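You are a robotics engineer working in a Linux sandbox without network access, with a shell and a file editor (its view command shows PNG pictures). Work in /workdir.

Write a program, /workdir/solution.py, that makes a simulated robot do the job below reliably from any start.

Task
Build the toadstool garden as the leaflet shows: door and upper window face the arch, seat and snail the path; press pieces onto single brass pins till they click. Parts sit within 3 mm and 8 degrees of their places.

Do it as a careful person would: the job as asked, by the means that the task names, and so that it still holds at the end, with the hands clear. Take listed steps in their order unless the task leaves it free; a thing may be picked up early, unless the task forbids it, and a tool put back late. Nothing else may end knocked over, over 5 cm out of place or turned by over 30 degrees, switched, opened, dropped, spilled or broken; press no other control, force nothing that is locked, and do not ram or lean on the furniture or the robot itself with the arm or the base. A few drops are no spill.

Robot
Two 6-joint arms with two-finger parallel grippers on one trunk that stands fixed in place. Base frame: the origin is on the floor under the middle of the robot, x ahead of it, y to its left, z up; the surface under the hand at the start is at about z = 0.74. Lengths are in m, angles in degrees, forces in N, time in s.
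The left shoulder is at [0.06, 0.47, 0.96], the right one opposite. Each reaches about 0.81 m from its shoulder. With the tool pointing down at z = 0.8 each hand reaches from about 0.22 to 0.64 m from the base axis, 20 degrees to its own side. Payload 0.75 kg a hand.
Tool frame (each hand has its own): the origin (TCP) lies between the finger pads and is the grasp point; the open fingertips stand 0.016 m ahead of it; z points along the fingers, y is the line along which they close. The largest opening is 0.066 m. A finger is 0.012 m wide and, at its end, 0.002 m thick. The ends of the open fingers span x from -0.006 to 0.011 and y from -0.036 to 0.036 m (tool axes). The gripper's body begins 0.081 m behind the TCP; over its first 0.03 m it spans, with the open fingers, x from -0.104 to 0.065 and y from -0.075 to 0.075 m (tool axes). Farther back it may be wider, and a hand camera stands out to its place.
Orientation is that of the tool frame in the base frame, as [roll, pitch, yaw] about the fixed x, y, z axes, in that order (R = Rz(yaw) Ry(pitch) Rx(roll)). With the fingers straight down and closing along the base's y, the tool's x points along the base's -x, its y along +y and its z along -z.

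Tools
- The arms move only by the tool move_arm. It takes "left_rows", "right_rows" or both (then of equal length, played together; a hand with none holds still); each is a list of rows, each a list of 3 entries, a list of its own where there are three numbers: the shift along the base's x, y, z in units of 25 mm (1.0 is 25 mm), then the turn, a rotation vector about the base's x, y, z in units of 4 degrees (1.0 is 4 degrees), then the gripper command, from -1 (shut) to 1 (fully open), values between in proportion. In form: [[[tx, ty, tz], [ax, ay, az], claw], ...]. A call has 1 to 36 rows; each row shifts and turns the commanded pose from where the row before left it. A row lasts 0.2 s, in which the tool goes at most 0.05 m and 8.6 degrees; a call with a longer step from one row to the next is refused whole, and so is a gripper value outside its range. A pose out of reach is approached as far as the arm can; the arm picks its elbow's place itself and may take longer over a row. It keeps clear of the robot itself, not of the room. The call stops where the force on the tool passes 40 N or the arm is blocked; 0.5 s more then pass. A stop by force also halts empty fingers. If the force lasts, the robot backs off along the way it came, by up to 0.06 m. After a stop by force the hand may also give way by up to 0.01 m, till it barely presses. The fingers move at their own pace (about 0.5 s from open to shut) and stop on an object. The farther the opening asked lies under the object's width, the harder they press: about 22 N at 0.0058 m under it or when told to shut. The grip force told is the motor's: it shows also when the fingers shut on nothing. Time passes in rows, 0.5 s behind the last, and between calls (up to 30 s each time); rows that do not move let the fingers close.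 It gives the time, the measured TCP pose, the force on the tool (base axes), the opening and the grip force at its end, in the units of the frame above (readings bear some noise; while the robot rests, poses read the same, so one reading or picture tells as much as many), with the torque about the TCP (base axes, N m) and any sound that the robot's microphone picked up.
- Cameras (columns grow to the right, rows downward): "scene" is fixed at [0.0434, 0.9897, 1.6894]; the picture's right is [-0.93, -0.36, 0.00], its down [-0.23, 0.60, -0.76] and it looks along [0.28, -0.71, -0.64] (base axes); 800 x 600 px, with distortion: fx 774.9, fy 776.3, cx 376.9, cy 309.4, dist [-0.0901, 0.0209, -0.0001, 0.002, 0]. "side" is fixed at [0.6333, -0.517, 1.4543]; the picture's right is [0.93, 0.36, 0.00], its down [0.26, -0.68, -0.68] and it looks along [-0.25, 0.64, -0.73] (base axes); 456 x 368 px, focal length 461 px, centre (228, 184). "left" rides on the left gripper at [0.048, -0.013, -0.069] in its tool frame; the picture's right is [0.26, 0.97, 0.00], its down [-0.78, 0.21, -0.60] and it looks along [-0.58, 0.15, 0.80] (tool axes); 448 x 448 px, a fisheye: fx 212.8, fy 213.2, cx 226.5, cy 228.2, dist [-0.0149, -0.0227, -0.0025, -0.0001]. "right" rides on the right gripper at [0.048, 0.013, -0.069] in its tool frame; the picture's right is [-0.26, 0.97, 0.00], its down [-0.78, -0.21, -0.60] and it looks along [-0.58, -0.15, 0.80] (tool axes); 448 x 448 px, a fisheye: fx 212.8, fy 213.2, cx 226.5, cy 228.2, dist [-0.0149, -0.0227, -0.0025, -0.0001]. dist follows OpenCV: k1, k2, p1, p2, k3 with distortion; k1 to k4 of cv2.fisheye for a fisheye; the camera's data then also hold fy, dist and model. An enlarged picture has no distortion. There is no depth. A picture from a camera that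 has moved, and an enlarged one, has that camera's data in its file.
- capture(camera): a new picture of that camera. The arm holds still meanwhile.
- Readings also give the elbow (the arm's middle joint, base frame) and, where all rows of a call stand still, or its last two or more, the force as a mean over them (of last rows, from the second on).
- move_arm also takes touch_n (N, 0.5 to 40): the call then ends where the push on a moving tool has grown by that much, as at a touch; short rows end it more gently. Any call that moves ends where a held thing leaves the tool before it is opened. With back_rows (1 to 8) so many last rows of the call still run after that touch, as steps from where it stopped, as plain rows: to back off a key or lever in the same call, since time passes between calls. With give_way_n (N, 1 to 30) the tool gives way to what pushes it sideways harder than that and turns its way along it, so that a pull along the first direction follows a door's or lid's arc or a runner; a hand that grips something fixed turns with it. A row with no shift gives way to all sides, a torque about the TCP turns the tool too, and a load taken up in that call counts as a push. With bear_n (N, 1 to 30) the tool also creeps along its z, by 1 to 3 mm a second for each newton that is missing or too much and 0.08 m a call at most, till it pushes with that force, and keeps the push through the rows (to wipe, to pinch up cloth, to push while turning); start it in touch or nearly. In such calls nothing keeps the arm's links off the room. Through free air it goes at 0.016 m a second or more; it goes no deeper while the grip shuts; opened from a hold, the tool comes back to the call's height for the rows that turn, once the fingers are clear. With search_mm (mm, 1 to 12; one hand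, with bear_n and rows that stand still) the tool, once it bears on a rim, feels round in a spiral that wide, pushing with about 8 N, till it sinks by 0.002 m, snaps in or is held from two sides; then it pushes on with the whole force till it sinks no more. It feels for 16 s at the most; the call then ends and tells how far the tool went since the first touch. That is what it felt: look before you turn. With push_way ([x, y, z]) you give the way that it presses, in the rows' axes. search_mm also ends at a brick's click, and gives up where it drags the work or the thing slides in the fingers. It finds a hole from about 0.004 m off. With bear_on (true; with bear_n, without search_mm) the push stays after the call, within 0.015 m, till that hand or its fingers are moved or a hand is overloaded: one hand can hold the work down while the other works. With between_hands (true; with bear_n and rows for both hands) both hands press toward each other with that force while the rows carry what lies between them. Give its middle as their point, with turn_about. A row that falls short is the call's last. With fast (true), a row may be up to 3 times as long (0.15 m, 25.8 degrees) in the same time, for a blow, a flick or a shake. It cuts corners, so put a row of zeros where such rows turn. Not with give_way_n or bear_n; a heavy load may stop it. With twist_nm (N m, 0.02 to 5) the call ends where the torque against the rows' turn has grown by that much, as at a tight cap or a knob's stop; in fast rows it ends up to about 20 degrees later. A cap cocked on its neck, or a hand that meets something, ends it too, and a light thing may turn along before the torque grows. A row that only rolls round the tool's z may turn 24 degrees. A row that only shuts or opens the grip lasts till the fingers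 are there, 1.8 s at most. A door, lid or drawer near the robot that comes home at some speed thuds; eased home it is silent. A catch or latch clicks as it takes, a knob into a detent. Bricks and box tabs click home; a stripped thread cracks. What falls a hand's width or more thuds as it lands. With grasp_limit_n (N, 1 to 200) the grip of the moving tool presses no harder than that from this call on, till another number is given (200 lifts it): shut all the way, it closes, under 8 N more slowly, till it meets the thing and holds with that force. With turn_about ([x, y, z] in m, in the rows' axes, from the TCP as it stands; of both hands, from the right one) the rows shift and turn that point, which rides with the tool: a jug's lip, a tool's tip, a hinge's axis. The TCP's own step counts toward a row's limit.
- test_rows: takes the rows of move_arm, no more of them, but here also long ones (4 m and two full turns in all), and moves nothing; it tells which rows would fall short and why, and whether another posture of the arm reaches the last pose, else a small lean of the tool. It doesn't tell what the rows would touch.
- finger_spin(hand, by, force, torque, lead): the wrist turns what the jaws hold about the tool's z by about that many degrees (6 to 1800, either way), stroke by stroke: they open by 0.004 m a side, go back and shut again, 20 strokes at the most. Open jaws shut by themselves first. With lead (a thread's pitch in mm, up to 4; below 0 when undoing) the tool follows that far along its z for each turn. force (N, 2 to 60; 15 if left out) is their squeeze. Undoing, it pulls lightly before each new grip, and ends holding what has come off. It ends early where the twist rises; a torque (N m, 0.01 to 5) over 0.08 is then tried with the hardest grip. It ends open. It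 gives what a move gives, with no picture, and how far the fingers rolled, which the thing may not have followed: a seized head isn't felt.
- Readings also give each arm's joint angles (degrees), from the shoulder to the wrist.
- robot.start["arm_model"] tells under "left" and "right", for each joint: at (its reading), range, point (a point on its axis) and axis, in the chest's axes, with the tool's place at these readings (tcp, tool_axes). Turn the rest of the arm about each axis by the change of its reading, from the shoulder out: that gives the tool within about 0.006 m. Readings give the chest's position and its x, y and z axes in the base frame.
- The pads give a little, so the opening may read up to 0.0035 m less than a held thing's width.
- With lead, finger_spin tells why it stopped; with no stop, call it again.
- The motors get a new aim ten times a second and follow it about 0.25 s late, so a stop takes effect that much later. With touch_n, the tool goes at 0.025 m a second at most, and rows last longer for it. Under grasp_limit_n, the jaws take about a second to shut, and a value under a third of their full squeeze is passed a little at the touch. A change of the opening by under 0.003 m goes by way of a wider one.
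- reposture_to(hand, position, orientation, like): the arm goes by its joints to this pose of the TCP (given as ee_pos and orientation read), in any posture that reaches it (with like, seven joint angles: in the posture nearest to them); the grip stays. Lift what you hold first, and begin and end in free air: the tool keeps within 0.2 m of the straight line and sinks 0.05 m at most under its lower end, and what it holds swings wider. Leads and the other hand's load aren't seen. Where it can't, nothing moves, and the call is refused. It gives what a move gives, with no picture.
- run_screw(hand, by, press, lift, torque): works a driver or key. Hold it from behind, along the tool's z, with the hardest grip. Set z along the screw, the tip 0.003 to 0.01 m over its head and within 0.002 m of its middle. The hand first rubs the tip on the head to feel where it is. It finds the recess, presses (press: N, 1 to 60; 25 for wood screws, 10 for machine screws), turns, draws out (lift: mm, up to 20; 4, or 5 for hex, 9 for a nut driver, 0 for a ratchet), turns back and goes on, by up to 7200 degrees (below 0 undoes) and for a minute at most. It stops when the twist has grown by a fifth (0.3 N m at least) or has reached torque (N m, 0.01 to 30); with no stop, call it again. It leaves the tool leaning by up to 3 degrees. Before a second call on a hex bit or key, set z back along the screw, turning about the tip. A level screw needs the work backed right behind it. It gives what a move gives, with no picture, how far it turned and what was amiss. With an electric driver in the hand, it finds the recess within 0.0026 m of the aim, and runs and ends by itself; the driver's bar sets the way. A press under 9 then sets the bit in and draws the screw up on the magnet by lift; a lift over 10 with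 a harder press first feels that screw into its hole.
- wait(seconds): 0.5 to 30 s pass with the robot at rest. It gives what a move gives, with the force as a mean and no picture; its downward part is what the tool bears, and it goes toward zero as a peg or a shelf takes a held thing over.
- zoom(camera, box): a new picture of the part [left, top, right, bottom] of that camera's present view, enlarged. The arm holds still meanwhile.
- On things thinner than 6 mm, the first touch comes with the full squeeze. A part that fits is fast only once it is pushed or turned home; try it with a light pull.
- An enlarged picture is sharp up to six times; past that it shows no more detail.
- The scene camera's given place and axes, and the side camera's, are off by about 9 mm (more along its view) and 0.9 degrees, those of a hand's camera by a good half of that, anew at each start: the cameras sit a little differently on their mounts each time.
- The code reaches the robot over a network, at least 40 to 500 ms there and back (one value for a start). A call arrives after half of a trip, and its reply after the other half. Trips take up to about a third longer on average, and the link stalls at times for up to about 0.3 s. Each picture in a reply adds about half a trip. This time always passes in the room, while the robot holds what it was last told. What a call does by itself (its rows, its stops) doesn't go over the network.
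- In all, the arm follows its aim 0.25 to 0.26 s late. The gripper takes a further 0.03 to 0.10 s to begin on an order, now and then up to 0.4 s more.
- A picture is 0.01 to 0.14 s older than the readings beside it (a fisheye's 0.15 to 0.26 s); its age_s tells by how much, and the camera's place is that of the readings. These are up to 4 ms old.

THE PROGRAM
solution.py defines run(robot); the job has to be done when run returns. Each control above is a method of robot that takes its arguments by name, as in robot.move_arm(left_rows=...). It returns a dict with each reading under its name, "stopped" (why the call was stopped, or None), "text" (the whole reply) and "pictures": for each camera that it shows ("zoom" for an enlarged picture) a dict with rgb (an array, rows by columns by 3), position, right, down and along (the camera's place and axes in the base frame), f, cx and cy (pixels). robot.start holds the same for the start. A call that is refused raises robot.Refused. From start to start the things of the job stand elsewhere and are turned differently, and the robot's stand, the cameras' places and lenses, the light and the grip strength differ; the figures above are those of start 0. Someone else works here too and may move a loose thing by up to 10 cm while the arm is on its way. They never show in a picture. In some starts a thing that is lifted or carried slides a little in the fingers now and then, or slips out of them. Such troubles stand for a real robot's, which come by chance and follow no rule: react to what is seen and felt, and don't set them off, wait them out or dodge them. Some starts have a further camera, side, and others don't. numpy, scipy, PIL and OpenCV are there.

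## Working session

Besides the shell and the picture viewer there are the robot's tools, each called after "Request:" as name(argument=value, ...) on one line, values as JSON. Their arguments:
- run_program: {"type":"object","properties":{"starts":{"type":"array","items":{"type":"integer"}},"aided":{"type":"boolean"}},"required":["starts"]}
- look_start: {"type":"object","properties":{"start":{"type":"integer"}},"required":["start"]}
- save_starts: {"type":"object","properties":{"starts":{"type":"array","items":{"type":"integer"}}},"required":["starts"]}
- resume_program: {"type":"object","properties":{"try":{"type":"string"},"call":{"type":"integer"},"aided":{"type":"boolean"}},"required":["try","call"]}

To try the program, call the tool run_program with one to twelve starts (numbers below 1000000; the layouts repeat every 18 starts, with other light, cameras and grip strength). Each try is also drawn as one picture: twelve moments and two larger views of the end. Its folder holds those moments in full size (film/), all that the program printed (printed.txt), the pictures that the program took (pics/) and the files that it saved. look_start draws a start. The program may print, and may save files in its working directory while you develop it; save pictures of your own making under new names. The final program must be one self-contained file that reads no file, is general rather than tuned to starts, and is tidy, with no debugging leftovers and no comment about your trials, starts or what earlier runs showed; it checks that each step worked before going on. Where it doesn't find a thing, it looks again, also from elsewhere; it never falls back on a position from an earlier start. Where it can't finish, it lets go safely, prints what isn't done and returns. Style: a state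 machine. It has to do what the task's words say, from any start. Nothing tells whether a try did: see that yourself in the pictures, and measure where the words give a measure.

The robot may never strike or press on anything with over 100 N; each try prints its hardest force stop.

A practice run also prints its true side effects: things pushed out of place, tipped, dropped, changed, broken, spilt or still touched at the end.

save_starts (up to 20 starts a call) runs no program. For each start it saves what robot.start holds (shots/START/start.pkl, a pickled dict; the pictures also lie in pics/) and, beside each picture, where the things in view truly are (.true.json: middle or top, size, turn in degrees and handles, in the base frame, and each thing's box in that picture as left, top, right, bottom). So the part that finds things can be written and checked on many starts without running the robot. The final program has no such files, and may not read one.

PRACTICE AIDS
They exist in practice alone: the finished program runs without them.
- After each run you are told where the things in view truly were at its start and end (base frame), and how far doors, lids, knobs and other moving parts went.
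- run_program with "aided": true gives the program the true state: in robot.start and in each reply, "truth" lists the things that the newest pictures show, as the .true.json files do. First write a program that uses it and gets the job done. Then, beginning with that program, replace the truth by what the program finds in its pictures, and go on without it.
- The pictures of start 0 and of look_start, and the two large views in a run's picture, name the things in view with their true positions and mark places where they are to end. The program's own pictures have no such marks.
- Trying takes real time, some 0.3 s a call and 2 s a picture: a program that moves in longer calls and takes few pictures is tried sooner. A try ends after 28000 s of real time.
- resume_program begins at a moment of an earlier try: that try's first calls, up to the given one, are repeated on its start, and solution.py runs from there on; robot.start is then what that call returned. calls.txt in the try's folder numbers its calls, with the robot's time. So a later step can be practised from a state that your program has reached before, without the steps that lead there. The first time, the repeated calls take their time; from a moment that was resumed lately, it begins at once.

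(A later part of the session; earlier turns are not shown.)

```bash
cd /workdir && cat dev/sm.py dev/rv.py dev/tr.py dev/moved.py dev/hooks.py && python dev/sm.py 019 | cut -c1-260
```

```text
"""summary of runs: python sm.py RUN [v]"""
import sys,glob,re,numpy as np
def nums(l): return [float(x) for x in re.findall(r'-?\d+\.\d*',l[l.index('['):l.index(']')])]
for d in sorted(glob.glob(f'/workdir/runs/{int(sys.argv[1]):03d}_start*')):
    out=[];cur=None
    for l in open(d+'/log.txt'):
        t=l.split()
        if len(t)<2 or '/' not in t[0]:
            if 'Error' in l: out.append(l.strip())
            continue
        k=t[1]
        if k=='ITEM': out.append(t[2][:3]+('>' if 'aside' in l else ''))
        elif k=='REPLAN': out[-1]+='~'+('>' if 'aside' in l else '')
        elif k=='under' and (float(t[2])<0.6 or max(map(abs,nums(l)[:3]))>1.6): out[-1]+=f'(under {t[2]} {nums(l)[:3]})'
        elif k=='RETRY': out[-1]+='R'
        elif k=='feel' and t[2]=='6': out[-1]+='f'
        elif k=='press' and float(t[2])>=10: out[-1]+='p'
        elif k=='look' and float(t[2])<0.5: out[-1]+=f'(look {t[2]})'
        elif k=='held':
            v=nums(l)
            if float(t[2])<0.45 or max(map(abs,v[:3]))>2.5 or max(map(abs,v[3:]))>4: out[-1]+=f'(held {t[2]} {max(map(abs,v[:3]))} {max(map(abs,v[3:]))})'
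        elif k=='lawn' and 'None' in l and not out[-1].endswith('L'): out[-1]+='L'
        elif k=='left' and max(map(abs,nums(l)[:2]))>4: out[-1]+=f'(left {nums(l)[:2]})'
        elif k=='CHECK':
            v=nums(l); s=float(l[:l.index('[')].split()[-1])
            if s<0.5 or max(map(abs,v[:3]))>1.8 or max(map(abs,v[3:]))>3: out[-1]+=f'(check {s} {v})'.replace(', ',',')
        elif k=='TROUBLE': out.append('!'+t[0]+' '+' '.join(t[2:])[:60]+'!')
        elif k=='survey': out.append('S'+t[2])
        elif k=='!' and 'heard: snap' not in l and 'stops so far' not in l: out[-1:]=[''.join(out[-1:])+'{'+l[l.index('!')+2:].strip()[:70]+'}']
    print(d.split('_start')[1]+':',' '.join(out)[:900])
"""run viewer: Run(n,start).pic(i), .sheet([...])"""
from t1 import *
import glob,os
def stream(p):
    out=[]
    if not os.path.exists(p): return out
    with open(p,'rb') as f:
        while True:
            try: out.append(pickle.load(f))
            except EOFError: return out
K={k.name:k for k in KINDS}
class Run:
    def __init__(s,n,start=None):
        s.dir=glob.glob(f'/workdir/runs/{n:03d}_start{"*" if start is None else start}')[0]; s.shots=stream(s.dir+'/shots.pkl'); s.keep=stream(s.dir+'/keep.pkl'); s.start=pickle.load(open(s.dir+'/start.pkl','rb'))
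        s.A={k:Arm(types.SimpleNamespace(start=s.start),k) for k in('left','right')}
        for t,i,a in s.keep:
            if t=='cal':
                s.base=a[0]
                for k,v in a[1].items(): s.A[k].offsets,s.A[k].mount,s.A[k].gain,s.A[k].root=v
    def pic(s,i):
        x=s.shots[i]; d=dict(x['data']); d['rgb']=cv2.imdecode(d['rgb'],1)
        return Picture(d,x['tool']@x['mount'],x['gain'],[Solid('black',apply(inv(x['mount']),p*MM)/MM) for p in finger_points(x['opening'])])
    def image(s,i,size=300,crop=1.0):
        p=s.pic(i); sc=2; im=cv2.resize((255*np.clip(p.rgb/240,0,1)**0.8).astype(np.uint8),None,fx=sc,fy=sc,interpolation=cv2.INTER_CUBIC); c=np.array([448,448])
        for t,j,a in s.keep:
            if j==i and len(a)==2 and isinstance(a[0],str):
                for q in ((trace(p,K[a[0]].shape,a[1],spacing=4).pixels+.5)*sc).astype(int): cv2.circle(im,tuple(q.tolist()),1 if crop<.7 else 2,(0,255,255),-1)
                c=(p.project(apply(a[1],(0,0,K[a[0]].height/2)))*sc).astype(int)
        h=int(448*crop); c=np.clip(c,h,896-h); im=cv2.resize(im[c[1]-h:c[1]+h,c[0]-h:c[0]+h],(size,size),interpolation=cv2.INTER_AREA)[::-1,::-1].copy()
        cv2.putText(im,str(i),(3,14),0,0.5,(255,255,0),1); return im
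    def calls(s): return stream(s.dir+'/calls.pkl')
def sheet(n,start,idx,cols=5,size=300,crop=1.0):
    r=Run(n,start); show([r.image(i,size,crop) for i in idx],cols)
def job_at(r,k=0):
    """Job rebuilt as it was after its k-th survey"""
    t,i,a=[x for x in r.keep if x[0]=='survey'][k]
    j=Job.__new__(Job); j.__dict__.update(Job(types.SimpleNamespace(start=r.start)).__dict__); j.arms=tuple(r.A.values()); j.base=a[1]; j.table=a[1][2,3]-LAWN_HEIGHT
    j.loose=[Piece(K[n],p) for n,p in a[0]]; j.built={LEAFLET[n]:p for n,p in a[2].items()}; j.pics=[r.pic(n) for n in range(i-17,i+1)]
    j.clutter=carve_clutter(j.pics,j.table,[(p.kind.shape,p.place) for p in j.pieces()]+[(PLINTH,j.base)]); return j
def topview(j,clutter=True):
    W=[on_level(p,p.open_view.astype(np.float32),j.table) for p in j.pics]; im=sum(on_level(p,p.rgb,j.table)*w[...,None] for p,w in zip(j.pics,W))/(sum(W)[...,None]+1e-3)
    im=np.clip(im,0,255).astype(np.uint8); H=j.clutter; c=cv2.applyColorMap(np.clip((H-j.table)/0.2*255,0,255).astype(np.uint8),cv2.COLORMAP_JET)[...,::-1]; m=(H>j.table)&clutter
    im[m]=im[m]*0.55+c[m]*0.45; return im.transpose(1,0,2)[::-1,::-1].copy()
if __name__=='__main__':
    a=sys.argv; sheet(int(a[1]),int(a[2]),eval(a[3]),*[eval(x) for x in a[4:]])
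"""truth analysis: python tr.py RUN : jumps of loose things and in-hand errors"""
from rv import *
NAMES={'picket fence':FENCE,'rose arch':ARCH,'blue garden seat':SEAT,'orange snail':SNAIL,'battery tea light':TEA_LIGHT,'lower cottage storey':LOWER,'upper cottage storey':UPPER,'red cottage roof':ROOF,'stone well':WELL,'tiny yellow toadstool':YELLOW,'tiny purple toadstool':PURPLE,'tiny orange toadstool':ORANGE}
def truths(r): return [c[2].get('truth') for c in r.calls() if c[0]=='zoom']
if __name__=='__main__':
  for d in sorted(glob.glob(f'/workdir/runs/{int(sys.argv[1]):03d}_start*')):
    r=Run(int(sys.argv[1]),int(d.split('_start')[1])); T=truths(r); out=[]; rows=[]
    for t,i,a in r.keep:
        if t in('held','look') and T[i]:
            k=K[a[0]]; c=[x for x in T[i] if NAMES.get(x['name']) is k]
            if not c: continue
            P=apply(a[1],k.skin); mid=apply(a[1],(k.skin.max(0)+k.skin.min(0))/2); x=min(c,key=lambda x:norm(x['centre']-mid)); e=(x['centre']-mid)/MM
            rows.append((i,t,k,e,x,a[1],mid))
    X=np.array([[1,*r[6][:2]] for r in rows]); E=np.array([r[3] for r in rows]); w=np.ones(len(E))
    for _ in range(5): res=E-X@np.linalg.lstsq(X*w[:,None],E*w[:,None],rcond=None)[0]; w=1/np.sqrt(1+(res**2).sum(1))
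    for (i,t,k,_,x,p,_),e in zip(rows,res):
        if norm(e)>float(sys.argv[2]) or x['tilt']>4: out.append(f"{i}{t[0]}:{k.name[:3]}{e.round().astype(int)}t{x['tilt']}/{lean_of(p)/DEG:.0f}".replace(' ',','))
    print(d.split('_start')[1],' '.join(out)[:700])
"""jumps of things that were not being handled: python moved.py RUN"""
from tr import *
for d in sorted(glob.glob(f'/workdir/runs/{int(sys.argv[1]):03d}_start*')):
    r=Run(int(sys.argv[1]),int(d.split('_start')[1])); C=r.calls(); last={}; hands=[]; out=[]
    for n,(name,kw,rep) in enumerate(C):
        for s in('left','right'):
            if s+'_ee_pos' in rep: hands.append((n,np.array(rep[s+'_ee_pos'])))
        for x in rep.get('truth') or []:
            if x['name']=='picket fence': continue
            c=np.array(x['centre']); o=last.get(x['name'])
            if o and norm(c-o[1])>0.008:
                near=min(norm(h-o[1]) for m,h in hands if m>=o[0]-1)
                if near>0.045: out.append(f"{x['name'][-9:]} calls {o[0]}..{n} t {rep['clock']:.0f} by {((c-o[1])/MM).round()} turn {x['yaw']-o[2]} nearest {near:.2f} before {min(norm(h-o[1]) for m,h in hands if m<o[0]):.2f}")
            last[x['name']]=(n,c,x['yaw'])
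    if out: print(d.split('_start')[1],out[:4])

# ---------------------------------------------------------------- development hooks
import pickle, time, traceback, resource
np.set_printoptions(precision=1, suppress=True, linewidth=200)
DEVS = dict(robot=None, shots=0, job=None)
def log(*a):
    if DEVS['robot'] is not None:
        with open('log.txt', 'a') as f: print(f"{DEVS['robot'].clock:.0f}/{DEVS['robot'].calls}", *[round(float(x), 2) if isinstance(x, (float, np.floating)) else x for x in a], file=f)
def keep_shot(arm, reply):
    if DEVS['robot'] is None: return
    d = dict(reply['pictures']['zoom']); d['rgb'] = cv2.imencode('.jpg', d['rgb'], [1, 97, cv2.IMWRITE_JPEG_SAMPLING_FACTOR, cv2.IMWRITE_JPEG_SAMPLING_FACTOR_444])[1]
    DEVS['shots'] += 1; log('   shot', DEVS['shots'] - 1)
    with open('shots.pkl', 'ab') as f: pickle.dump(dict(side=arm.side, data=d, q=arm.read_joints, opening=arm.opening, tool=arm.tool, mount=arm.mount, gain=arm.gain), f)
def keep(tag, *a):
    if DEVS['robot'] is None: return
    with open('keep.pkl', 'ab') as f: pickle.dump((tag, DEVS['shots'] - 1, a), f)
def heard(reply):
    lines = [l for l in reply['text'].split('\n') if l and not l.startswith(('left_', 'right_', 'clock', 'chest', 'left joints', 'right joints', 'stops so far'))]
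    if lines or reply['stopped']: log('   !', reply['stopped'], lines)
class Rec:
    def __init__(s, robot): s._r = robot; s.start = robot.start; s.Refused = robot.Refused; s.clock = 0; s.calls = 0
    def __getattr__(s, name):
        def call(**kw):
            r = getattr(s._r, name)(**kw); s.clock = r.get('clock', s.clock); s.calls += 1
            with open('calls.pkl', 'ab') as f: pickle.dump((name, kw, {k: v for k, v in r.items() if k != 'pictures'}), f)
            return r
        return call
def six(step): return np.asarray(step) / ([MM] * 3 + [DEG] * 3)
plain_run = globals().get('run')
def run(robot):
    DEVS['robot'] = robot = Rec(robot); pickle.dump({k: v for k, v in robot.start.items() if k != 'pictures'} | {'pictures': {k: {a: b for a, b in v.items() if a != 'rgb'} for k, v in robot.start['pictures'].items()}}, open('start.pkl', 'wb'))
    try: plain_run(robot)
    except Exception: log(traceback.format_exc()); print(traceback.format_exc()[-400:])
    print('cpu', round(time.process_time()), 'shots', DEVS['shots'], 'MB', resource.getrusage(0).ru_maxrss // 1000)
44: S19 fen fen(held 0.89 1.9 7.7)~ fen fen> fen arc sna sea lam wel ora pur yel tea> tea tre tre> tre low upp roo(held 0.75 3.6 1.3)L(under 0.0 [0.0, 0.0, -0.0]) sma
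45: S18 fen fen fenfR arc !374/223 no way was found to fetch the fence! S15 fen> fen sna sea lam> lam(held 0.85 2.6 2.3) wel orafppp(held 0.62 0.1 9.1)R pur> purf yel> yel tea tre tre low !1195/774 no way was found to fetch the upper storey! S3 !1272/812 no wa
46: S19 fen fen fenp fen arc sna sea lam(held 0.71 3.4 2.6) wel ora purp yel tea trep treL !633/550 the tree or its place cannot be made out!~> S5 tre low upp rooL(under 0.0 [0.0, -0.0, 0.0]) smaL(under 0.91 [1.2, -2.0, -0.3])L(under 0.89 [0.9, -2.3, -1.1])(un
47: S19 fen fen fen fen arc sna> sna sea> sea lam wel ora pur yel tea tre tre low upp roo(under 0.0 [0.0, 0.0, 0.0])(under 0.0 [0.0, 0.0, 0.0])(under 0.0 [0.0, 0.0, -0.0])(under 0.0 [0.0, 0.0, 0.0]) sma
48: S19 fen fen fen fen>{None ['heard: thud']}{None ['heard: thud']} fen(look 0.31) !416/214 the fence is not where it was! S15 arc !548/283 no way was found to fetch the fence! S14 !629/321 no way was found to fetch the fence! S14 !708/358 no way was found to
49: S18 fen fen fen fen arc sna lam !503/286 the fingers missed the lamp! S13 sea>(held 0.93 3.1 2.4) sea lam !687/387 the fingers missed the lamp! S12 lam !793/440 the fingers missed the lamp! S12 lam(held 0.87 1.7 8.8)~ wel ora purp yel tea tre tre(held 0.36
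50: S19 fen fen fen fen arc sna sea lam !428/321 the fingers missed the lamp! S12 lam !512/375 the fingers missed the lamp! S12 lam wel ora pur yel tea{stopped in row 5 (right hand): the held thing left the tool; the comma} !801/617 the arm was stopped: stoppe
51: S19 fen fen fen fen> fen arc sna sea lam(held 0.79 3.1 1.2) wel ora pur> pur yel> yel tea tre !748/615 no way was found to fetch the tree! S5 !814/654 no way was found to fetch the tree! S5 !876/691 no way was found to fetch the tree! S5 !934/728 no way wa
```

```bash
cd /workdir && cat src/i_room.py src/g_arm.py
```

```text
# ---------------------------------------------------------------- room to move

PASSING_HEIGHT = 18 * MM
FINGER_SKIN = skin([Solid("black", finger_points(0)[0])], 4 * MM)
HAND_SKIN = skin([Solid("black", box(*sides)) for sides in (
    ((-24, 24), (-75, 75), (-72, -100)),     # rail
    ((20, 65), (-32, 32), (-69, -100)),      # hand camera
    ((-110, -20), (-24, 24), (-92, -135)),   # housing on the other side
    ((-38, 38), (-35, 35), (-100, -235)))], 10 * MM)


def hand_points(opening):
    finger = FINGER_SKIN + (0, opening / 2, 0)
    return np.vstack([finger, finger * (1, -1, 1), HAND_SKIN])


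def cells_of(points):
    columns, rows = np.clip(((points[:, :2] - CORNER) / CELL).round().astype(int), 0, np.subtract(CELLS, 1)).T
    return rows, columns


def heights_of(point_sets):
    heights = np.zeros(CELLS[::-1], np.float32)
    for points in point_sets:
        np.maximum.at(heights, cells_of(points), points[:, 2].astype(np.float32))
    return cv2.morphologyEx(heights, cv2.MORPH_CLOSE, np.ones((3, 3)))


def carve_clutter(pictures, table, known):
    """Heights of all that is neither table nor one of the known (shape, place) pairs.

    Space is free where some picture looks through it onto the table or a known thing.
    """
    mat = np.max([on_level(picture, picture.likeness("mat"), table) for picture in pictures], 0) > 0.8
    edge = CORNER[1] + CELL * np.argmax(mat.sum(1) > 40)
    sights = []
    for picture in pictures:
        pixels = np.moveaxis(np.indices(picture.size[::-1])[::-1], 0, -1)
        next_bench = picture.onto_level(pixels, table)[..., 1] < edge
        tops = [picture.likeness(colour) for colour in ("mat", "wood")]
        tops += [picture.likeness(colour) * next_bench for colour in ("grey", "black")]
        bare = cv2.blur(np.max(tops, 0), (3, 3)) > 0.65
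        for shape, place in known:
            if picture.holds(picture.project(place[:3, 3]), -150):
                bare |= picture.cover(shape, place, 5)
        bare = cv2.morphologyEx(bare.astype(np.uint8), cv2.MORPH_CLOSE, np.ones((7, 7)))
        sights.append((bare + 1) * picture.open_view)
    heights, solid = np.zeros(CELLS[::-1], np.float32), True
    for height in np.arange(0.005, 0.1, 0.01):
        seen = np.max([on_level(picture, sight, table + height) for picture, sight in zip(pictures, sights)], 0)
        solid = solid & (seen < 2)
        heights[solid] = table + height + 0.01
    return cv2.morphologyEx(heights, cv2.MORPH_OPEN, np.ones((3, 3)))


class Room:
    """The heights of all that stands on the table, grown by one margin after another.

    Of the clutter only an upper bound is known, so the hand may brush that bound if there is no other way.
    """

    def __init__(self, known, clutter, table):
        self.table = table
        heights = np.maximum(known, clutter)
        self.certain = np.maximum(known, cv2.erode(clutter, np.ones((25, 25))))
        layers = [heights]
        for k in range(7):
            layers.append(cv2.dilate(layers[-1], cv2.getStructuringElement(k % 2, (3, 3))) + 0.4 * CELL)
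        self.heights, self.layers = heights, np.stack(layers, -1)
        self.skyline = cv2.dilate(np.maximum(heights, np.float32(table)), np.ones((25, 25))) + PASSING_HEIGHT

    def crowding(self, points):
        """A cost that grows as the points come near anything; infinite if they would hit it."""
        cells, levels = cells_of(points), points[:, 2]
        if levels.min() < self.table + 0.5 * MM or (levels <= self.certain[cells]).any():
            return math.inf
        within = levels[:, None] <= self.layers[cells]
        clearance = CELL * (np.sum(~within.any(0)) - 1)
        return (max(0.01 - clearance, 0) / 0.004) ** 2 + 5 * within[:, 0].sum()

    def lift_needed(self, points):
        """How much the points must rise to pass over everything near them."""
        return np.max(self.skyline[cells_of(points)] - points[:, 2])

    def free_spots(self, radius):
        """(cost, point) of the roomiest place in each part of the table and of the lawn."""
        spots = []
        for level, cost in ((self.table, 0), (self.table + LAWN_HEIGHT, 3)):
            flat = np.abs(np.maximum(self.heights, self.table) - level) < 2 * MM
            space = cv2.distanceTransform(flat.astype(np.uint8), cv2.DIST_L2, 3) * CELL - radius
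            for x, y in itertools.product(np.arange(0.28, 0.6, 0.08), np.arange(-0.32, 0.3, 0.08)):
                points = box(np.linspace(x, x + 0.075, 16), np.linspace(y, y + 0.075, 16), (level,))
                spaces = space[cells_of(points)]
                if spaces.max() > 7 * MM:
                    spots.append((cost + (12 * MM / spaces.max()) ** 2, points[spaces.argmax()]))
        return sorted(spots, key=lambda spot: spot[0])


# ---------------------------------------------------------------- choosing grasps

TILTS = (0, 10, 20, 30, 40, 46, 52, 58)
PICK_MARGIN, DROP_MARGIN = 4.5 * MM, 2.5 * MM     # between the open fingers and the piece


class Stance:
    """A pose of the hand in a piece's frame, and how wide the piece is between the fingers."""

    def __init__(self, kind, spot, heading, tilt):
        self.tool, self.tilt = pose(spot, hand_axes(heading, tilt)) @ pose(-PAD), tilt
        ahead, across, up = ((kind.skin[::3] - spot) @ rot((0, 0, heading))).T
        between = (up > -9 * MM) & (ahead < 11 * MM + max(0.4 - math.tan(tilt), 0) * up)
        self.span = 2 * np.abs(across[between]).max()

    def opening(self, margin):
        return min(self.span + 2 * margin, FULL_OPENING)

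    def shifted(self, tool):
        stance = copy.copy(self)
        stance.tool = tool
        return stance


@dataclass(eq=False)
class Grasp:
    arm: Arm
    spot: np.ndarray
    width: float
    before: Stance      # as the fingers come down
    after: Stance       # once they have shut
    cost: float


@functools.cache
def grasps_of(kind, arms):
    grasps = []
    for grip in kind.grips:
        spot = np.multiply(grip.spot, MM)
        for heading, skew, tilt in itertools.product(grip.headings, np.arange(-grip.skew, grip.skew + 1, 12), TILTS):
            before = Stance(kind, spot, (heading + skew) * DEG, tilt * DEG)
            after = Stance(kind, spot, heading * DEG, tilt * DEG) if grip.flat else before
            cost = grip.cost + ((tilt - 10) / 25) ** 2 + (skew / 12) ** 2 * (1.5 if grip.flat else 0.7)
            grasps += [Grasp(arm, spot, grip.width * MM, before, after, cost) for arm in arms]
    return grasps


@dataclass
class Move:
    """One way to pick a piece up and put it down."""
    cost: float = math.inf
    grasp: Grasp = None
    place: np.ndarray = None
    piece: Piece = None
    slot: Slot = None
    own: np.ndarray = None      # the place on the base, if the move ends there


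def cheapest(moves):
    return min(moves, key=lambda move: move.cost, default=Move())


class Planner:
    """Rates ways to move one piece by how easily the arms reach and how much room the hand has."""

    def __init__(self, room, arms, piece, holding=None):
        self.room, self.piece, self.known = room, piece, {}
        self.grasps = grasps_of(piece.kind, arms)
        self.picks = [Move(0, holding)] if holding else self.picks_at(piece.place, self.grasps)

    def rate(self, arm, stance, place, margin):
        tool, opening = place @ stance.tool, stance.opening(margin)
        key = arm, round(opening, 3), (tool.round(4) + 0.0).tobytes()
            self.known[key] = self.rate_pose(arm, tool, opening)

    def rate_pose(self, arm, tool, opening):
        stretch = max(arm.stretch(tool), arm.stretch(raised(tool, 0.03)))
        if stretch > LONGEST_REACH or not arm.reaches(tool):
            return math.inf
        joints = arm.inverse(tool)
        return (self.room.crowding(apply(tool, hand_points(opening))) + (max(stretch - 0.54, 0) / 0.035) ** 2
                + (max(30 * DEG - joints[4], 0) / (10 * DEG)) ** 2 + (joints[5] / (150 * DEG)) ** 2)

    def picks_at(self, place, grasps):
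        """The grasps that can pick the piece up from this place, best first."""
        moves = [Move(grasp.cost + self.rate(grasp.arm, grasp.before, place, PICK_MARGIN), grasp) for grasp in grasps]
        return sorted((move for move in moves if move.cost < math.inf), key=lambda move: move.cost)

    def drop(self, grasp, places, cost=0.0):
        """The best of these places to put the piece down."""
        return cheapest(Move(cost + self.rate(grasp.arm, grasp.after, place, DROP_MARGIN), grasp, place, self.piece)
                        for place in places)

    def carry(self, picks, places, limit=math.inf):
        best = Move()
        for pick in picks:
            if pick.cost < min(best.cost, limit):
                best = cheapest([best, self.drop(pick.grasp, places, pick.cost)])
        return best

    def direct(self, slot, goal):
        """The best way straight to the piece's place in the garden."""
        return replace(self.carry(self.picks, alike(slot.kind, goal)), slot=slot)

    def distinct(self, moves):
        """The possible moves, best first; for a round piece just one for each arm and tilt."""
        chosen = {}
        for move in sorted(moves, key=lambda move: move.cost):
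            if move.cost < math.inf:
                grasp = move.grasp
                chosen.setdefault(grasp if self.piece.kind.period else (grasp.arm, grasp.after.tilt), move)
        return list(chosen.values())

    def detour(self, goal=None, wanted=lambda place: True):
        """The best way to a wanted place on the table, and from there with a new grasp to the goal, if any."""
        kind, best = self.piece.kind, Move()
        firsts = self.distinct(self.picks)
        if goal is not None:
            lasts = self.distinct(self.drop(grasp, alike(kind, goal), grasp.cost) for grasp in self.grasps)
        for cost, spot in self.room.free_spots(kind.radius):
            turns = [upright(*spot, yaw * DEG) for yaw in range(0, 360, 20)]
            for places in [[place] for place in turns] if kind.period else [turns]:
                move = self.carry(firsts, list(filter(wanted, places)), best.cost - cost)
                move.cost += cost
                if move.cost < best.cost and goal is not None:
                    move.cost += min((last.cost + self.rate(last.grasp.arm, last.grasp.before, place, PICK_MARGIN)
                                      for last in lasts if move.cost + last.cost < best.cost for place in places),
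                                     default=math.inf)
                best = cheapest([best, move])
        return best


def resting(kind, place, level):
    """The pose lowered or raised till the piece just touches this level."""
    return raised(place, level - apply(place, kind.skin)[:, 2].min())


def rocked_upright(kind, place):
    """The pose that a leaning piece takes as it rocks onto its foot about its lowest point."""
    points = apply(place, kind.skin)
    lowest = points[points[:, 2].argmin()]
    turn = Rotation.align_vectors([(0, 0, 1)], [place[:3, 2]])[0].as_matrix()
    return resting(kind, pose(lowest, turn) @ pose(-lowest) @ place, lowest[2])


def alike(kind, place):
    """All poses in which the piece looks as it does in this one."""
    return [place @ upright(0, 0, 0, yaw) for yaw in np.arange(0, 359 * DEG, kind.period or 15 * DEG)]


# ---------------------------------------------------------------- the arms

JOINT_LOW = np.array([-120, -60, 2, -100, 8, -168]) * DEG
JOINT_HIGH = np.array([120, 68, 150, 100, 122, 168]) * DEG
PARKED = np.array([5, -5, 95, 0, 85, 0]) * DEG
LONGEST_REACH = 0.59
JOINT_PLAY = np.array([0.29, 0.74, 0.5, 0.14, 0.14, 0.2]) * DEG    # friction lets a command lead its joint by this
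JOINT_STIFFNESS = np.array([60, 255, 230, 40, 40, 10])             # N m per radian
DROOP_PER_METRE = np.array([0, 2.3, 2.4, 0, 0, 0]) * DEG
FULL_OPENING = 66 * MM
PAD = np.array([4.2, 0, 10]) * MM   # the middle of the pads in the tool's frame
TRIAL_SHIFTS = box(*[np.linspace(-1, 1, 13)] * 3)

# A finger's sections: (z, inner y, outer y, least x, greatest x) in the tool's frame, shut.
FINGER = [(16, 0, 1.5, -0.8, 9.3), (-33, 3, 24, -23, 24.5), (-42, 3.5, 26, -27, 29), (-72, 5, 26, -20, 20)]


def finger_points(opening):
    """Corners of both fingers in the tool's frame, in millimetres."""
    finger = np.vstack([box((left, right), (inner, outer), (z,)) for z, inner, outer, left, right in FINGER])
    finger[:, 1] += opening / MM / 2
    return finger, finger * (1, -1, 1)


def claw_for(opening):
    return 2 * opening / FULL_OPENING - 1


class Arm:
    """One arm with its camera. Poses are true poses; root, offsets and mount turn readings into them."""

    def __init__(self, robot, side):
        self.robot, self.side = robot, side
        self.sign = 1 if side == "left" else -1
        model = robot.start["arm_model"][side]
        points = np.array(model["point"])
        upper = points[3] - points[1]
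        self.shoulder = points[1] + robot.start["chest position"]
        self.upper, self.fore = norm(upper), norm(points[5] - points[3])
        self.hand = norm(model["tcp"] - points[5])
        self.crook = math.atan2(norm(upper[:2]), upper[2]) - model["at"][1] * DEG
        self.offsets, self.root = np.zeros(6), np.eye(4)
        self.take(robot.start)
        self.lens = robot.start["pictures"][side]
        axes = np.array([self.lens[name] for name in ("right", "down", "along")]).T
        self.mount = inv(self.read_pose) @ pose(self.lens["position"], Rotation.from_matrix(axes).as_matrix())
        self.told_mount = self.mount
        self.gain = np.ones(3)
        self.aim = self.read_pose
        self.lead = np.zeros(6)
        self.claw = 1.0
        self.clicked = False

    # ---- kinematics

    def frames(self, joints):
        """The tool's pose, and each joint's axis and a point on it."""
        waist = rot((0, 0, joints[0]))
        slope = joints[1] + self.crook
        elbow = self.shoulder + waist @ (math.sin(slope), 0, math.cos(slope)) * self.upper
        fore = waist @ rot((0, joints[1] + joints[2] - math.pi / 2, 0)) @ rot((joints[3], 0, 0))
        wrist = elbow + fore[:, 0] * self.fore
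        hand = fore @ rot((0, joints[4], 0)) @ rot((joints[5], 0, 0)) @ rot((0, math.pi / 2, 0))
        axes = np.array([(0, 0, 1), waist[:, 1], waist[:, 1], fore[:, 0], fore[:, 1], hand[:, 2]])
        points = np.array([self.shoulder, self.shoulder, elbow, wrist, wrist, wrist])
        return pose(wrist + hand[:, 2] * self.hand, hand), axes, points

    def forward(self, joints):
        return self.root @ self.frames(joints)[0]

    def inverse(self, tool):
        return self.solve(inv(self.root) @ tool)

    def solve(self, tool):
        x, y, z = tool[:3, 3] - tool[:3, 2] * self.hand - self.shoulder
        out = math.hypot(x, y)
        cosine = min((out ** 2 + z ** 2 - self.upper ** 2 - self.fore ** 2) / (2 * self.upper * self.fore), 1)
        bend = math.acos(cosine)
        waist, elbow = math.atan2(y, x), bend + self.crook
        shoulder = math.atan2(out, z) - math.atan2(self.fore * math.sin(bend), self.upper + self.fore * cosine) - self.crook
        fore = rot((0, 0, waist)) @ rot((0, shoulder + elbow - math.pi / 2, 0))
        wrist = fore.T @ tool[:3, :3] @ rot((0, -math.pi / 2, 0))
        return np.array([waist, shoulder, elbow, math.atan2(wrist[1, 0], -wrist[2, 0]),
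                         math.acos(np.clip(wrist[0, 0], -1, 1)), math.atan2(wrist[0, 1], wrist[0, 2])])

    def stretch(self, tool):
        return norm(tool[:3, 3] - tool[:3, 2] * self.hand - self.shoulder)

    def reaches(self, tool):
        if self.stretch(tool) > LONGEST_REACH:
            return False
        joints = self.inverse(tool)
        return bool(((joints > JOINT_LOW) & (joints < JOINT_HIGH)).all())

    def bearing(self, point):
        return math.atan2(point[1] - self.shoulder[1], point[0] - self.shoulder[0])

    def take(self, reply):
        self.reply = reply
        turn = Rotation.from_euler("xyz", reply[self.side + "_orientation"], degrees=True).as_matrix()
        self.read_pose = pose(reply[self.side + "_ee_pos"], turn)
        self.opening = reply[self.side + "_opening"]
        told = np.delete(reply[self.side + "_joint angles"], 2) * DEG * np.where([1, 0, 0, 1, 0, 1], -self.sign, 1)
        self.read_joints = told + np.clip(self.solve(self.read_pose) - told, -0.05 * DEG, 0.05 * DEG)

    @property
    def joints(self):
        return self.read_joints + self.offsets

    @property
    def tool(self):
        return self.forward(self.joints)

    @property
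    def parked(self):
        return self.forward(PARKED * (-self.sign, 1, 1, 1, 1, 1))

    # ---- motion

    def command_for(self, joints, lead):
        """The angles to command so that the joints stop at the given angles."""
        tool, axes, points = self.frames(joints)
        levers = -np.cross(axes, tool[:3, 3] - 0.12 * tool[:3, 2] - points)[:, 2]
        return joints - self.offsets - DROOP_PER_METRE * levers + lead

    def play(self, commands, **options):
        """Runs through commanded poses."""
        rows = []
        for command in commands:
            step = gap(self.aim, command).round(7)
            count = int(max(norm(step[:3]) / 0.048, norm(step[3:]) / (8.4 * DEG))) + 1
            step /= count
            rows += [[(step[:3] / 0.025).tolist(), (step[3:] / (4 * DEG)).tolist(), float(self.claw)]] * count
            self.aim = command
        for first in range(0, len(rows), 36):
            self.take(self.robot.move_arm(**{self.side + "_rows": rows[first:first + 36]}, **options))
            for sound in re.findall(r"heard:.*", self.reply["text"]):
                self.clicked = "pop" not in sound and ("snap" in sound or self.clicked)
            heard(self.reply)  # DEV
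            if self.reply["stopped"]:
                self.forget_aim()
                raise Trouble("the arm was stopped: " + self.reply["stopped"])

    def forget_aim(self):
        """After a stop, the robot takes the measured pose for the commanded one."""
        self.aim = self.read_pose
        self.lead = np.clip(self.solve(self.aim) - self.command_for(self.joints, 0), -JOINT_PLAY, JOINT_PLAY)

    def follow(self, path, trimmed=False):
        """Moves through joint angles, taking up each joint's play where it turns round.

        A trimmed move also makes up for what the joints miss their aim by now.
        """
        trim = (self.solve(self.aim) - self.command_for(self.joints, self.lead)) * trimmed
        commands, before = [], self.joints
        for joints in path + path[-1:]:
            self.lead = np.clip(self.lead + (joints - before) * JOINT_PLAY / (0.1 * DEG), -JOINT_PLAY, JOINT_PLAY)
            commands.append(self.frames(self.command_for(joints, self.lead) + trim)[0])
            before = joints
        self.play(commands)

    def slide(self, tool, stride=10 * MM):
        """A short and straight move."""
        self.follow(self.line(self.tool, tool, stride), trimmed=True)

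    def slopes(self, point):
        """How a point of the tool's frame shifts, and how the tool turns, with each joint."""
        tool, axes, pivots = self.frames(self.joints)
        return np.c_[np.cross(axes, apply(tool, point) - pivots), axes]

    def urge(self, command, touching):
        """Changes the commanded pose a little and notes how far each command then leads its joint."""
        change, before = self.solve(command) - self.solve(self.aim), self.joints
        self.play([command])
        moved = self.joints - before
        self.lead = self.lead + change - moved
        if not touching:
            driven = (moved * change > 0) & (np.minimum(np.abs(moved), np.abs(change)) > 0.1 * DEG)
            self.lead += 0.7 * driven * (np.sign(moved) * JOINT_PLAY - self.lead)
            self.lead = np.clip(self.lead, -JOINT_PLAY, JOINT_PLAY)

    def miss(self, tool, point):
        return apply(tool, point) - apply(self.tool, point)

    def steer(self, tool, point, touching=False):
        """Brings a point of the tool's frame to where it is in this pose, above all sideways.

        Rows that turn the tool scatter, so this is a pure shift, chosen with the joints' play in mind.
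        """
        slopes = self.slopes(point)
        per_shift = np.linalg.inv(slopes)[:3]
        wanted = np.r_[self.miss(tool, point), gap(self.tool, tool)[3:]]
        leeway = np.array([0.22 * MM, 0.22 * MM, 0.6 * MM, 1.0 * DEG, 1.0 * DEG, 1.0 * DEG])
        best = wanted[:3]
        for spread in np.array([12, 4, 1.2, 0.3]) * MM:
            shifts = best + spread * TRIAL_SHIFTS
            leads = self.lead + shifts @ per_shift
            slack = np.clip(leads, -JOINT_PLAY, JOINT_PLAY)
            costs = ((((leads - slack) @ slopes - wanted) / leeway) ** 2).sum(1)
            costs += (((slack - self.lead) / (0.7 * DEG)) ** 2).sum(1)
            best = shifts[costs.argmin()]
        self.urge(pose(best) @ self.aim, touching)
        log('    steer', wanted[:3] / MM, best / MM, '->', self.miss(tool, point) / MM, gap(self.tool, tool)[3:] / DEG)  # DEV

    def descend(self, tool, point, tolerance):
        """Comes down to a pose in short steps, and hardly at all while the point is off to a side."""
        for _ in range(20):
            miss = self.miss(tool, point)
            aside, height = norm(miss[:2]), -miss[2]
            if aside < tolerance and height < MM:
                return True
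            stride = 2 * MM if aside > tolerance + height / 6 else min(height / 2 + MM, 10 * MM)
            self.steer(raised(tool, max(height - stride, 0)), point)
        return False

    def press(self, point, force):
        """Bears straight down at a point of the tool's frame, each joint about to move as a descent needs."""
        slopes = self.slopes(point)
        descent = -np.linalg.inv(slopes)[2]
        lead = -force * slopes[:, 2] / JOINT_STIFFNESS + JOINT_PLAY * np.tanh(descent / 0.5)
        self.urge(self.frames(self.solve(self.aim) + lead - self.lead)[0], touching=True)

    def set_fingers(self, opening):
        self.claw = claw_for(opening)
        self.play([self.aim])

    def within_reach(self, tool):
        """The pose, drawn towards the shoulder as far as it is out of reach."""
        wrist = tool[:3, 3] - tool[:3, 2] * self.hand - self.shoulder
        out = norm(wrist[:2])
        excess = max(0.0, out - math.sqrt((LONGEST_REACH + 4 * MM) ** 2 - wrist[2] ** 2))
        return pose(-wrist * (1, 1, 0) * excess / out) @ tool

    def line(self, start, end, stride):
        step = gap(start, end)
        count = int(max(norm(step[:3]), 0.25 * norm(step[3:])) / stride) + 1
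        return [self.inverse(self.within_reach(nudged(start, step * k / count))) for k in range(1, count + 1)]

    def swing(self, start, end):
        count = int(np.max(np.abs(end - start) / (np.array([4, 4, 6, 8, 8, 8]) * DEG))) + 1
        return list(np.linspace(start, end, count + 1)[1:])

    def reposture(self, tool):
        """Goes to a pose in free air, and so makes the commanded pose known again."""
        self.lead = np.zeros(6)
        self.aim = self.frames(self.command_for(self.inverse(tool), self.lead))[0]
        self.take(self.robot.reposture_to(
            hand=self.side, position=self.aim[:3, 3].tolist(),
            orientation=Rotation.from_matrix(self.aim[:3, :3]).as_euler("xyz", degrees=True).tolist()))

    def travel(self, goal, room, load=(), opening=None):
        """Goes straight up, across above everything on the way, and straight down; the fingers move up there."""
        points = np.vstack([hand_points(width)[::3] for width in {self.opening, opening or self.opening}] + list(load))
        start = self.tool
        level = min(start[2, 3], goal[2, 3])
        for _ in range(6):
            def lifted(tool):
                return self.within_reach(raised(tool, max(0.0, level - tool[2, 3])))
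            ends = [self.inverse(lifted(tool)) for tool in (start, goal)]
            across = [lifted(self.forward(joints)) for joints in [ends[0]] + self.swing(*ends)]
            needs = [room.lift_needed(apply(tool, points)) + tool[2, 3] for tool in across]
            short = [need for need, tool in zip(needs, across) if need > tool[2, 3] + MM]
            if not short:
                break
            level = max(short)
        rise, path = self.line(start, across[0], 0.025), [self.inverse(tool) for tool in across + across[-1:]]
        if opening is not None and claw_for(opening) != self.claw:
            self.follow(rise)
            self.claw, rise = claw_for(opening), []
        self.follow(rise + path + self.line(across[-1], goal, 0.02))

    # ---- camera

    def snap(self, point, half_angle):
        """An enlarged picture about the direction of a point."""
        camera = self.tool @ self.mount
        x, y, z = apply(inv(camera), point)
        off = math.hypot(x, y) + 1e-9
        middle = np.array([x, y]) / off * min(math.atan2(off, z), 62 * DEG - 1.2 * half_angle) * self.lens["f"]
        middle += self.lens["cx"], self.lens["cy"]
        half = half_angle * self.lens["f"]
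        reply = self.robot.zoom(camera=self.side, box=np.r_[middle - half, middle + half].round().astype(int).tolist())
        hand = [Solid("black", apply(inv(self.mount), points * MM) / MM) for points in finger_points(self.opening)]
        keep_shot(self, reply)  # DEV
        return Picture(reply["pictures"]["zoom"], camera, self.gain, hand)

    def viewpoint(self, point, distance, heading, slant, dip=14 * DEG):
        """The tool pose that shows a point from this distance and direction, dip above the picture's middle."""
        camera = hand_axes(heading, slant + dip) @ rot((0, 0, math.pi / 2))
        sight = hand_axes(heading, slant)[:, 2]
        return pose(point - distance * sight, camera) @ inv(self.mount)


def calibrate(sightings, base):
    """Fits the arms' errors to (arm, joint readings, camera pose on the base) triples.

    Returns the base's pose and how badly the sightings fit, where 1 is usual.
    """
    arms = list(dict.fromkeys(arm for arm, _, _ in sightings))
    per_arm = np.r_[np.array([1.5, 0.7, 0.7, 3, 2, 3]) * DEG, [4 * MM] * 3, [0.4 * DEG] * 3,
                    np.array([2.5, 2.5, 1.5]) * MM, np.array([0.4, 0.4, 0.01]) * DEG]
    spread = np.r_[50 * MM, 50 * MM, 1.5 * MM, 20 * DEG, np.tile(per_arm, len(arms))]
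    noise = np.array([0.25 * MM] * 3 + [0.07 * DEG] * 3)

    def unpack(values):
        values = values * spread
        place = upright(*(base[:3, 3] + values[:3]), yaw_of(base) + values[3])
        return place, {arm: (own[:6], nudged(arm.told_mount, own[6:12]),
                             nudged(pose(arm.shoulder), own[12:]) @ pose(-arm.shoulder))
                       for arm, own in zip(arms, values[4:].reshape(-1, 18))}

    def misses(values):
        place, found = unpack(values)
        errors = []
        for arm, joints, camera in sightings:
            offsets, mount, root = found[arm]
            errors.append(gap(root @ arm.frames(joints + offsets)[0] @ mount, place @ camera) / noise)
        return np.concatenate(errors + [values])

    values = least_squares(misses, np.zeros(len(spread)), max_nfev=6).x
    solution = least_squares(misses, values, loss="soft_l1", f_scale=2, max_nfev=6)
    place, found = unpack(solution.x)
    for arm in arms:
        arm.offsets, arm.mount, arm.root = found[arm]
    return place, np.sqrt(np.mean(solution.fun ** 2))
```

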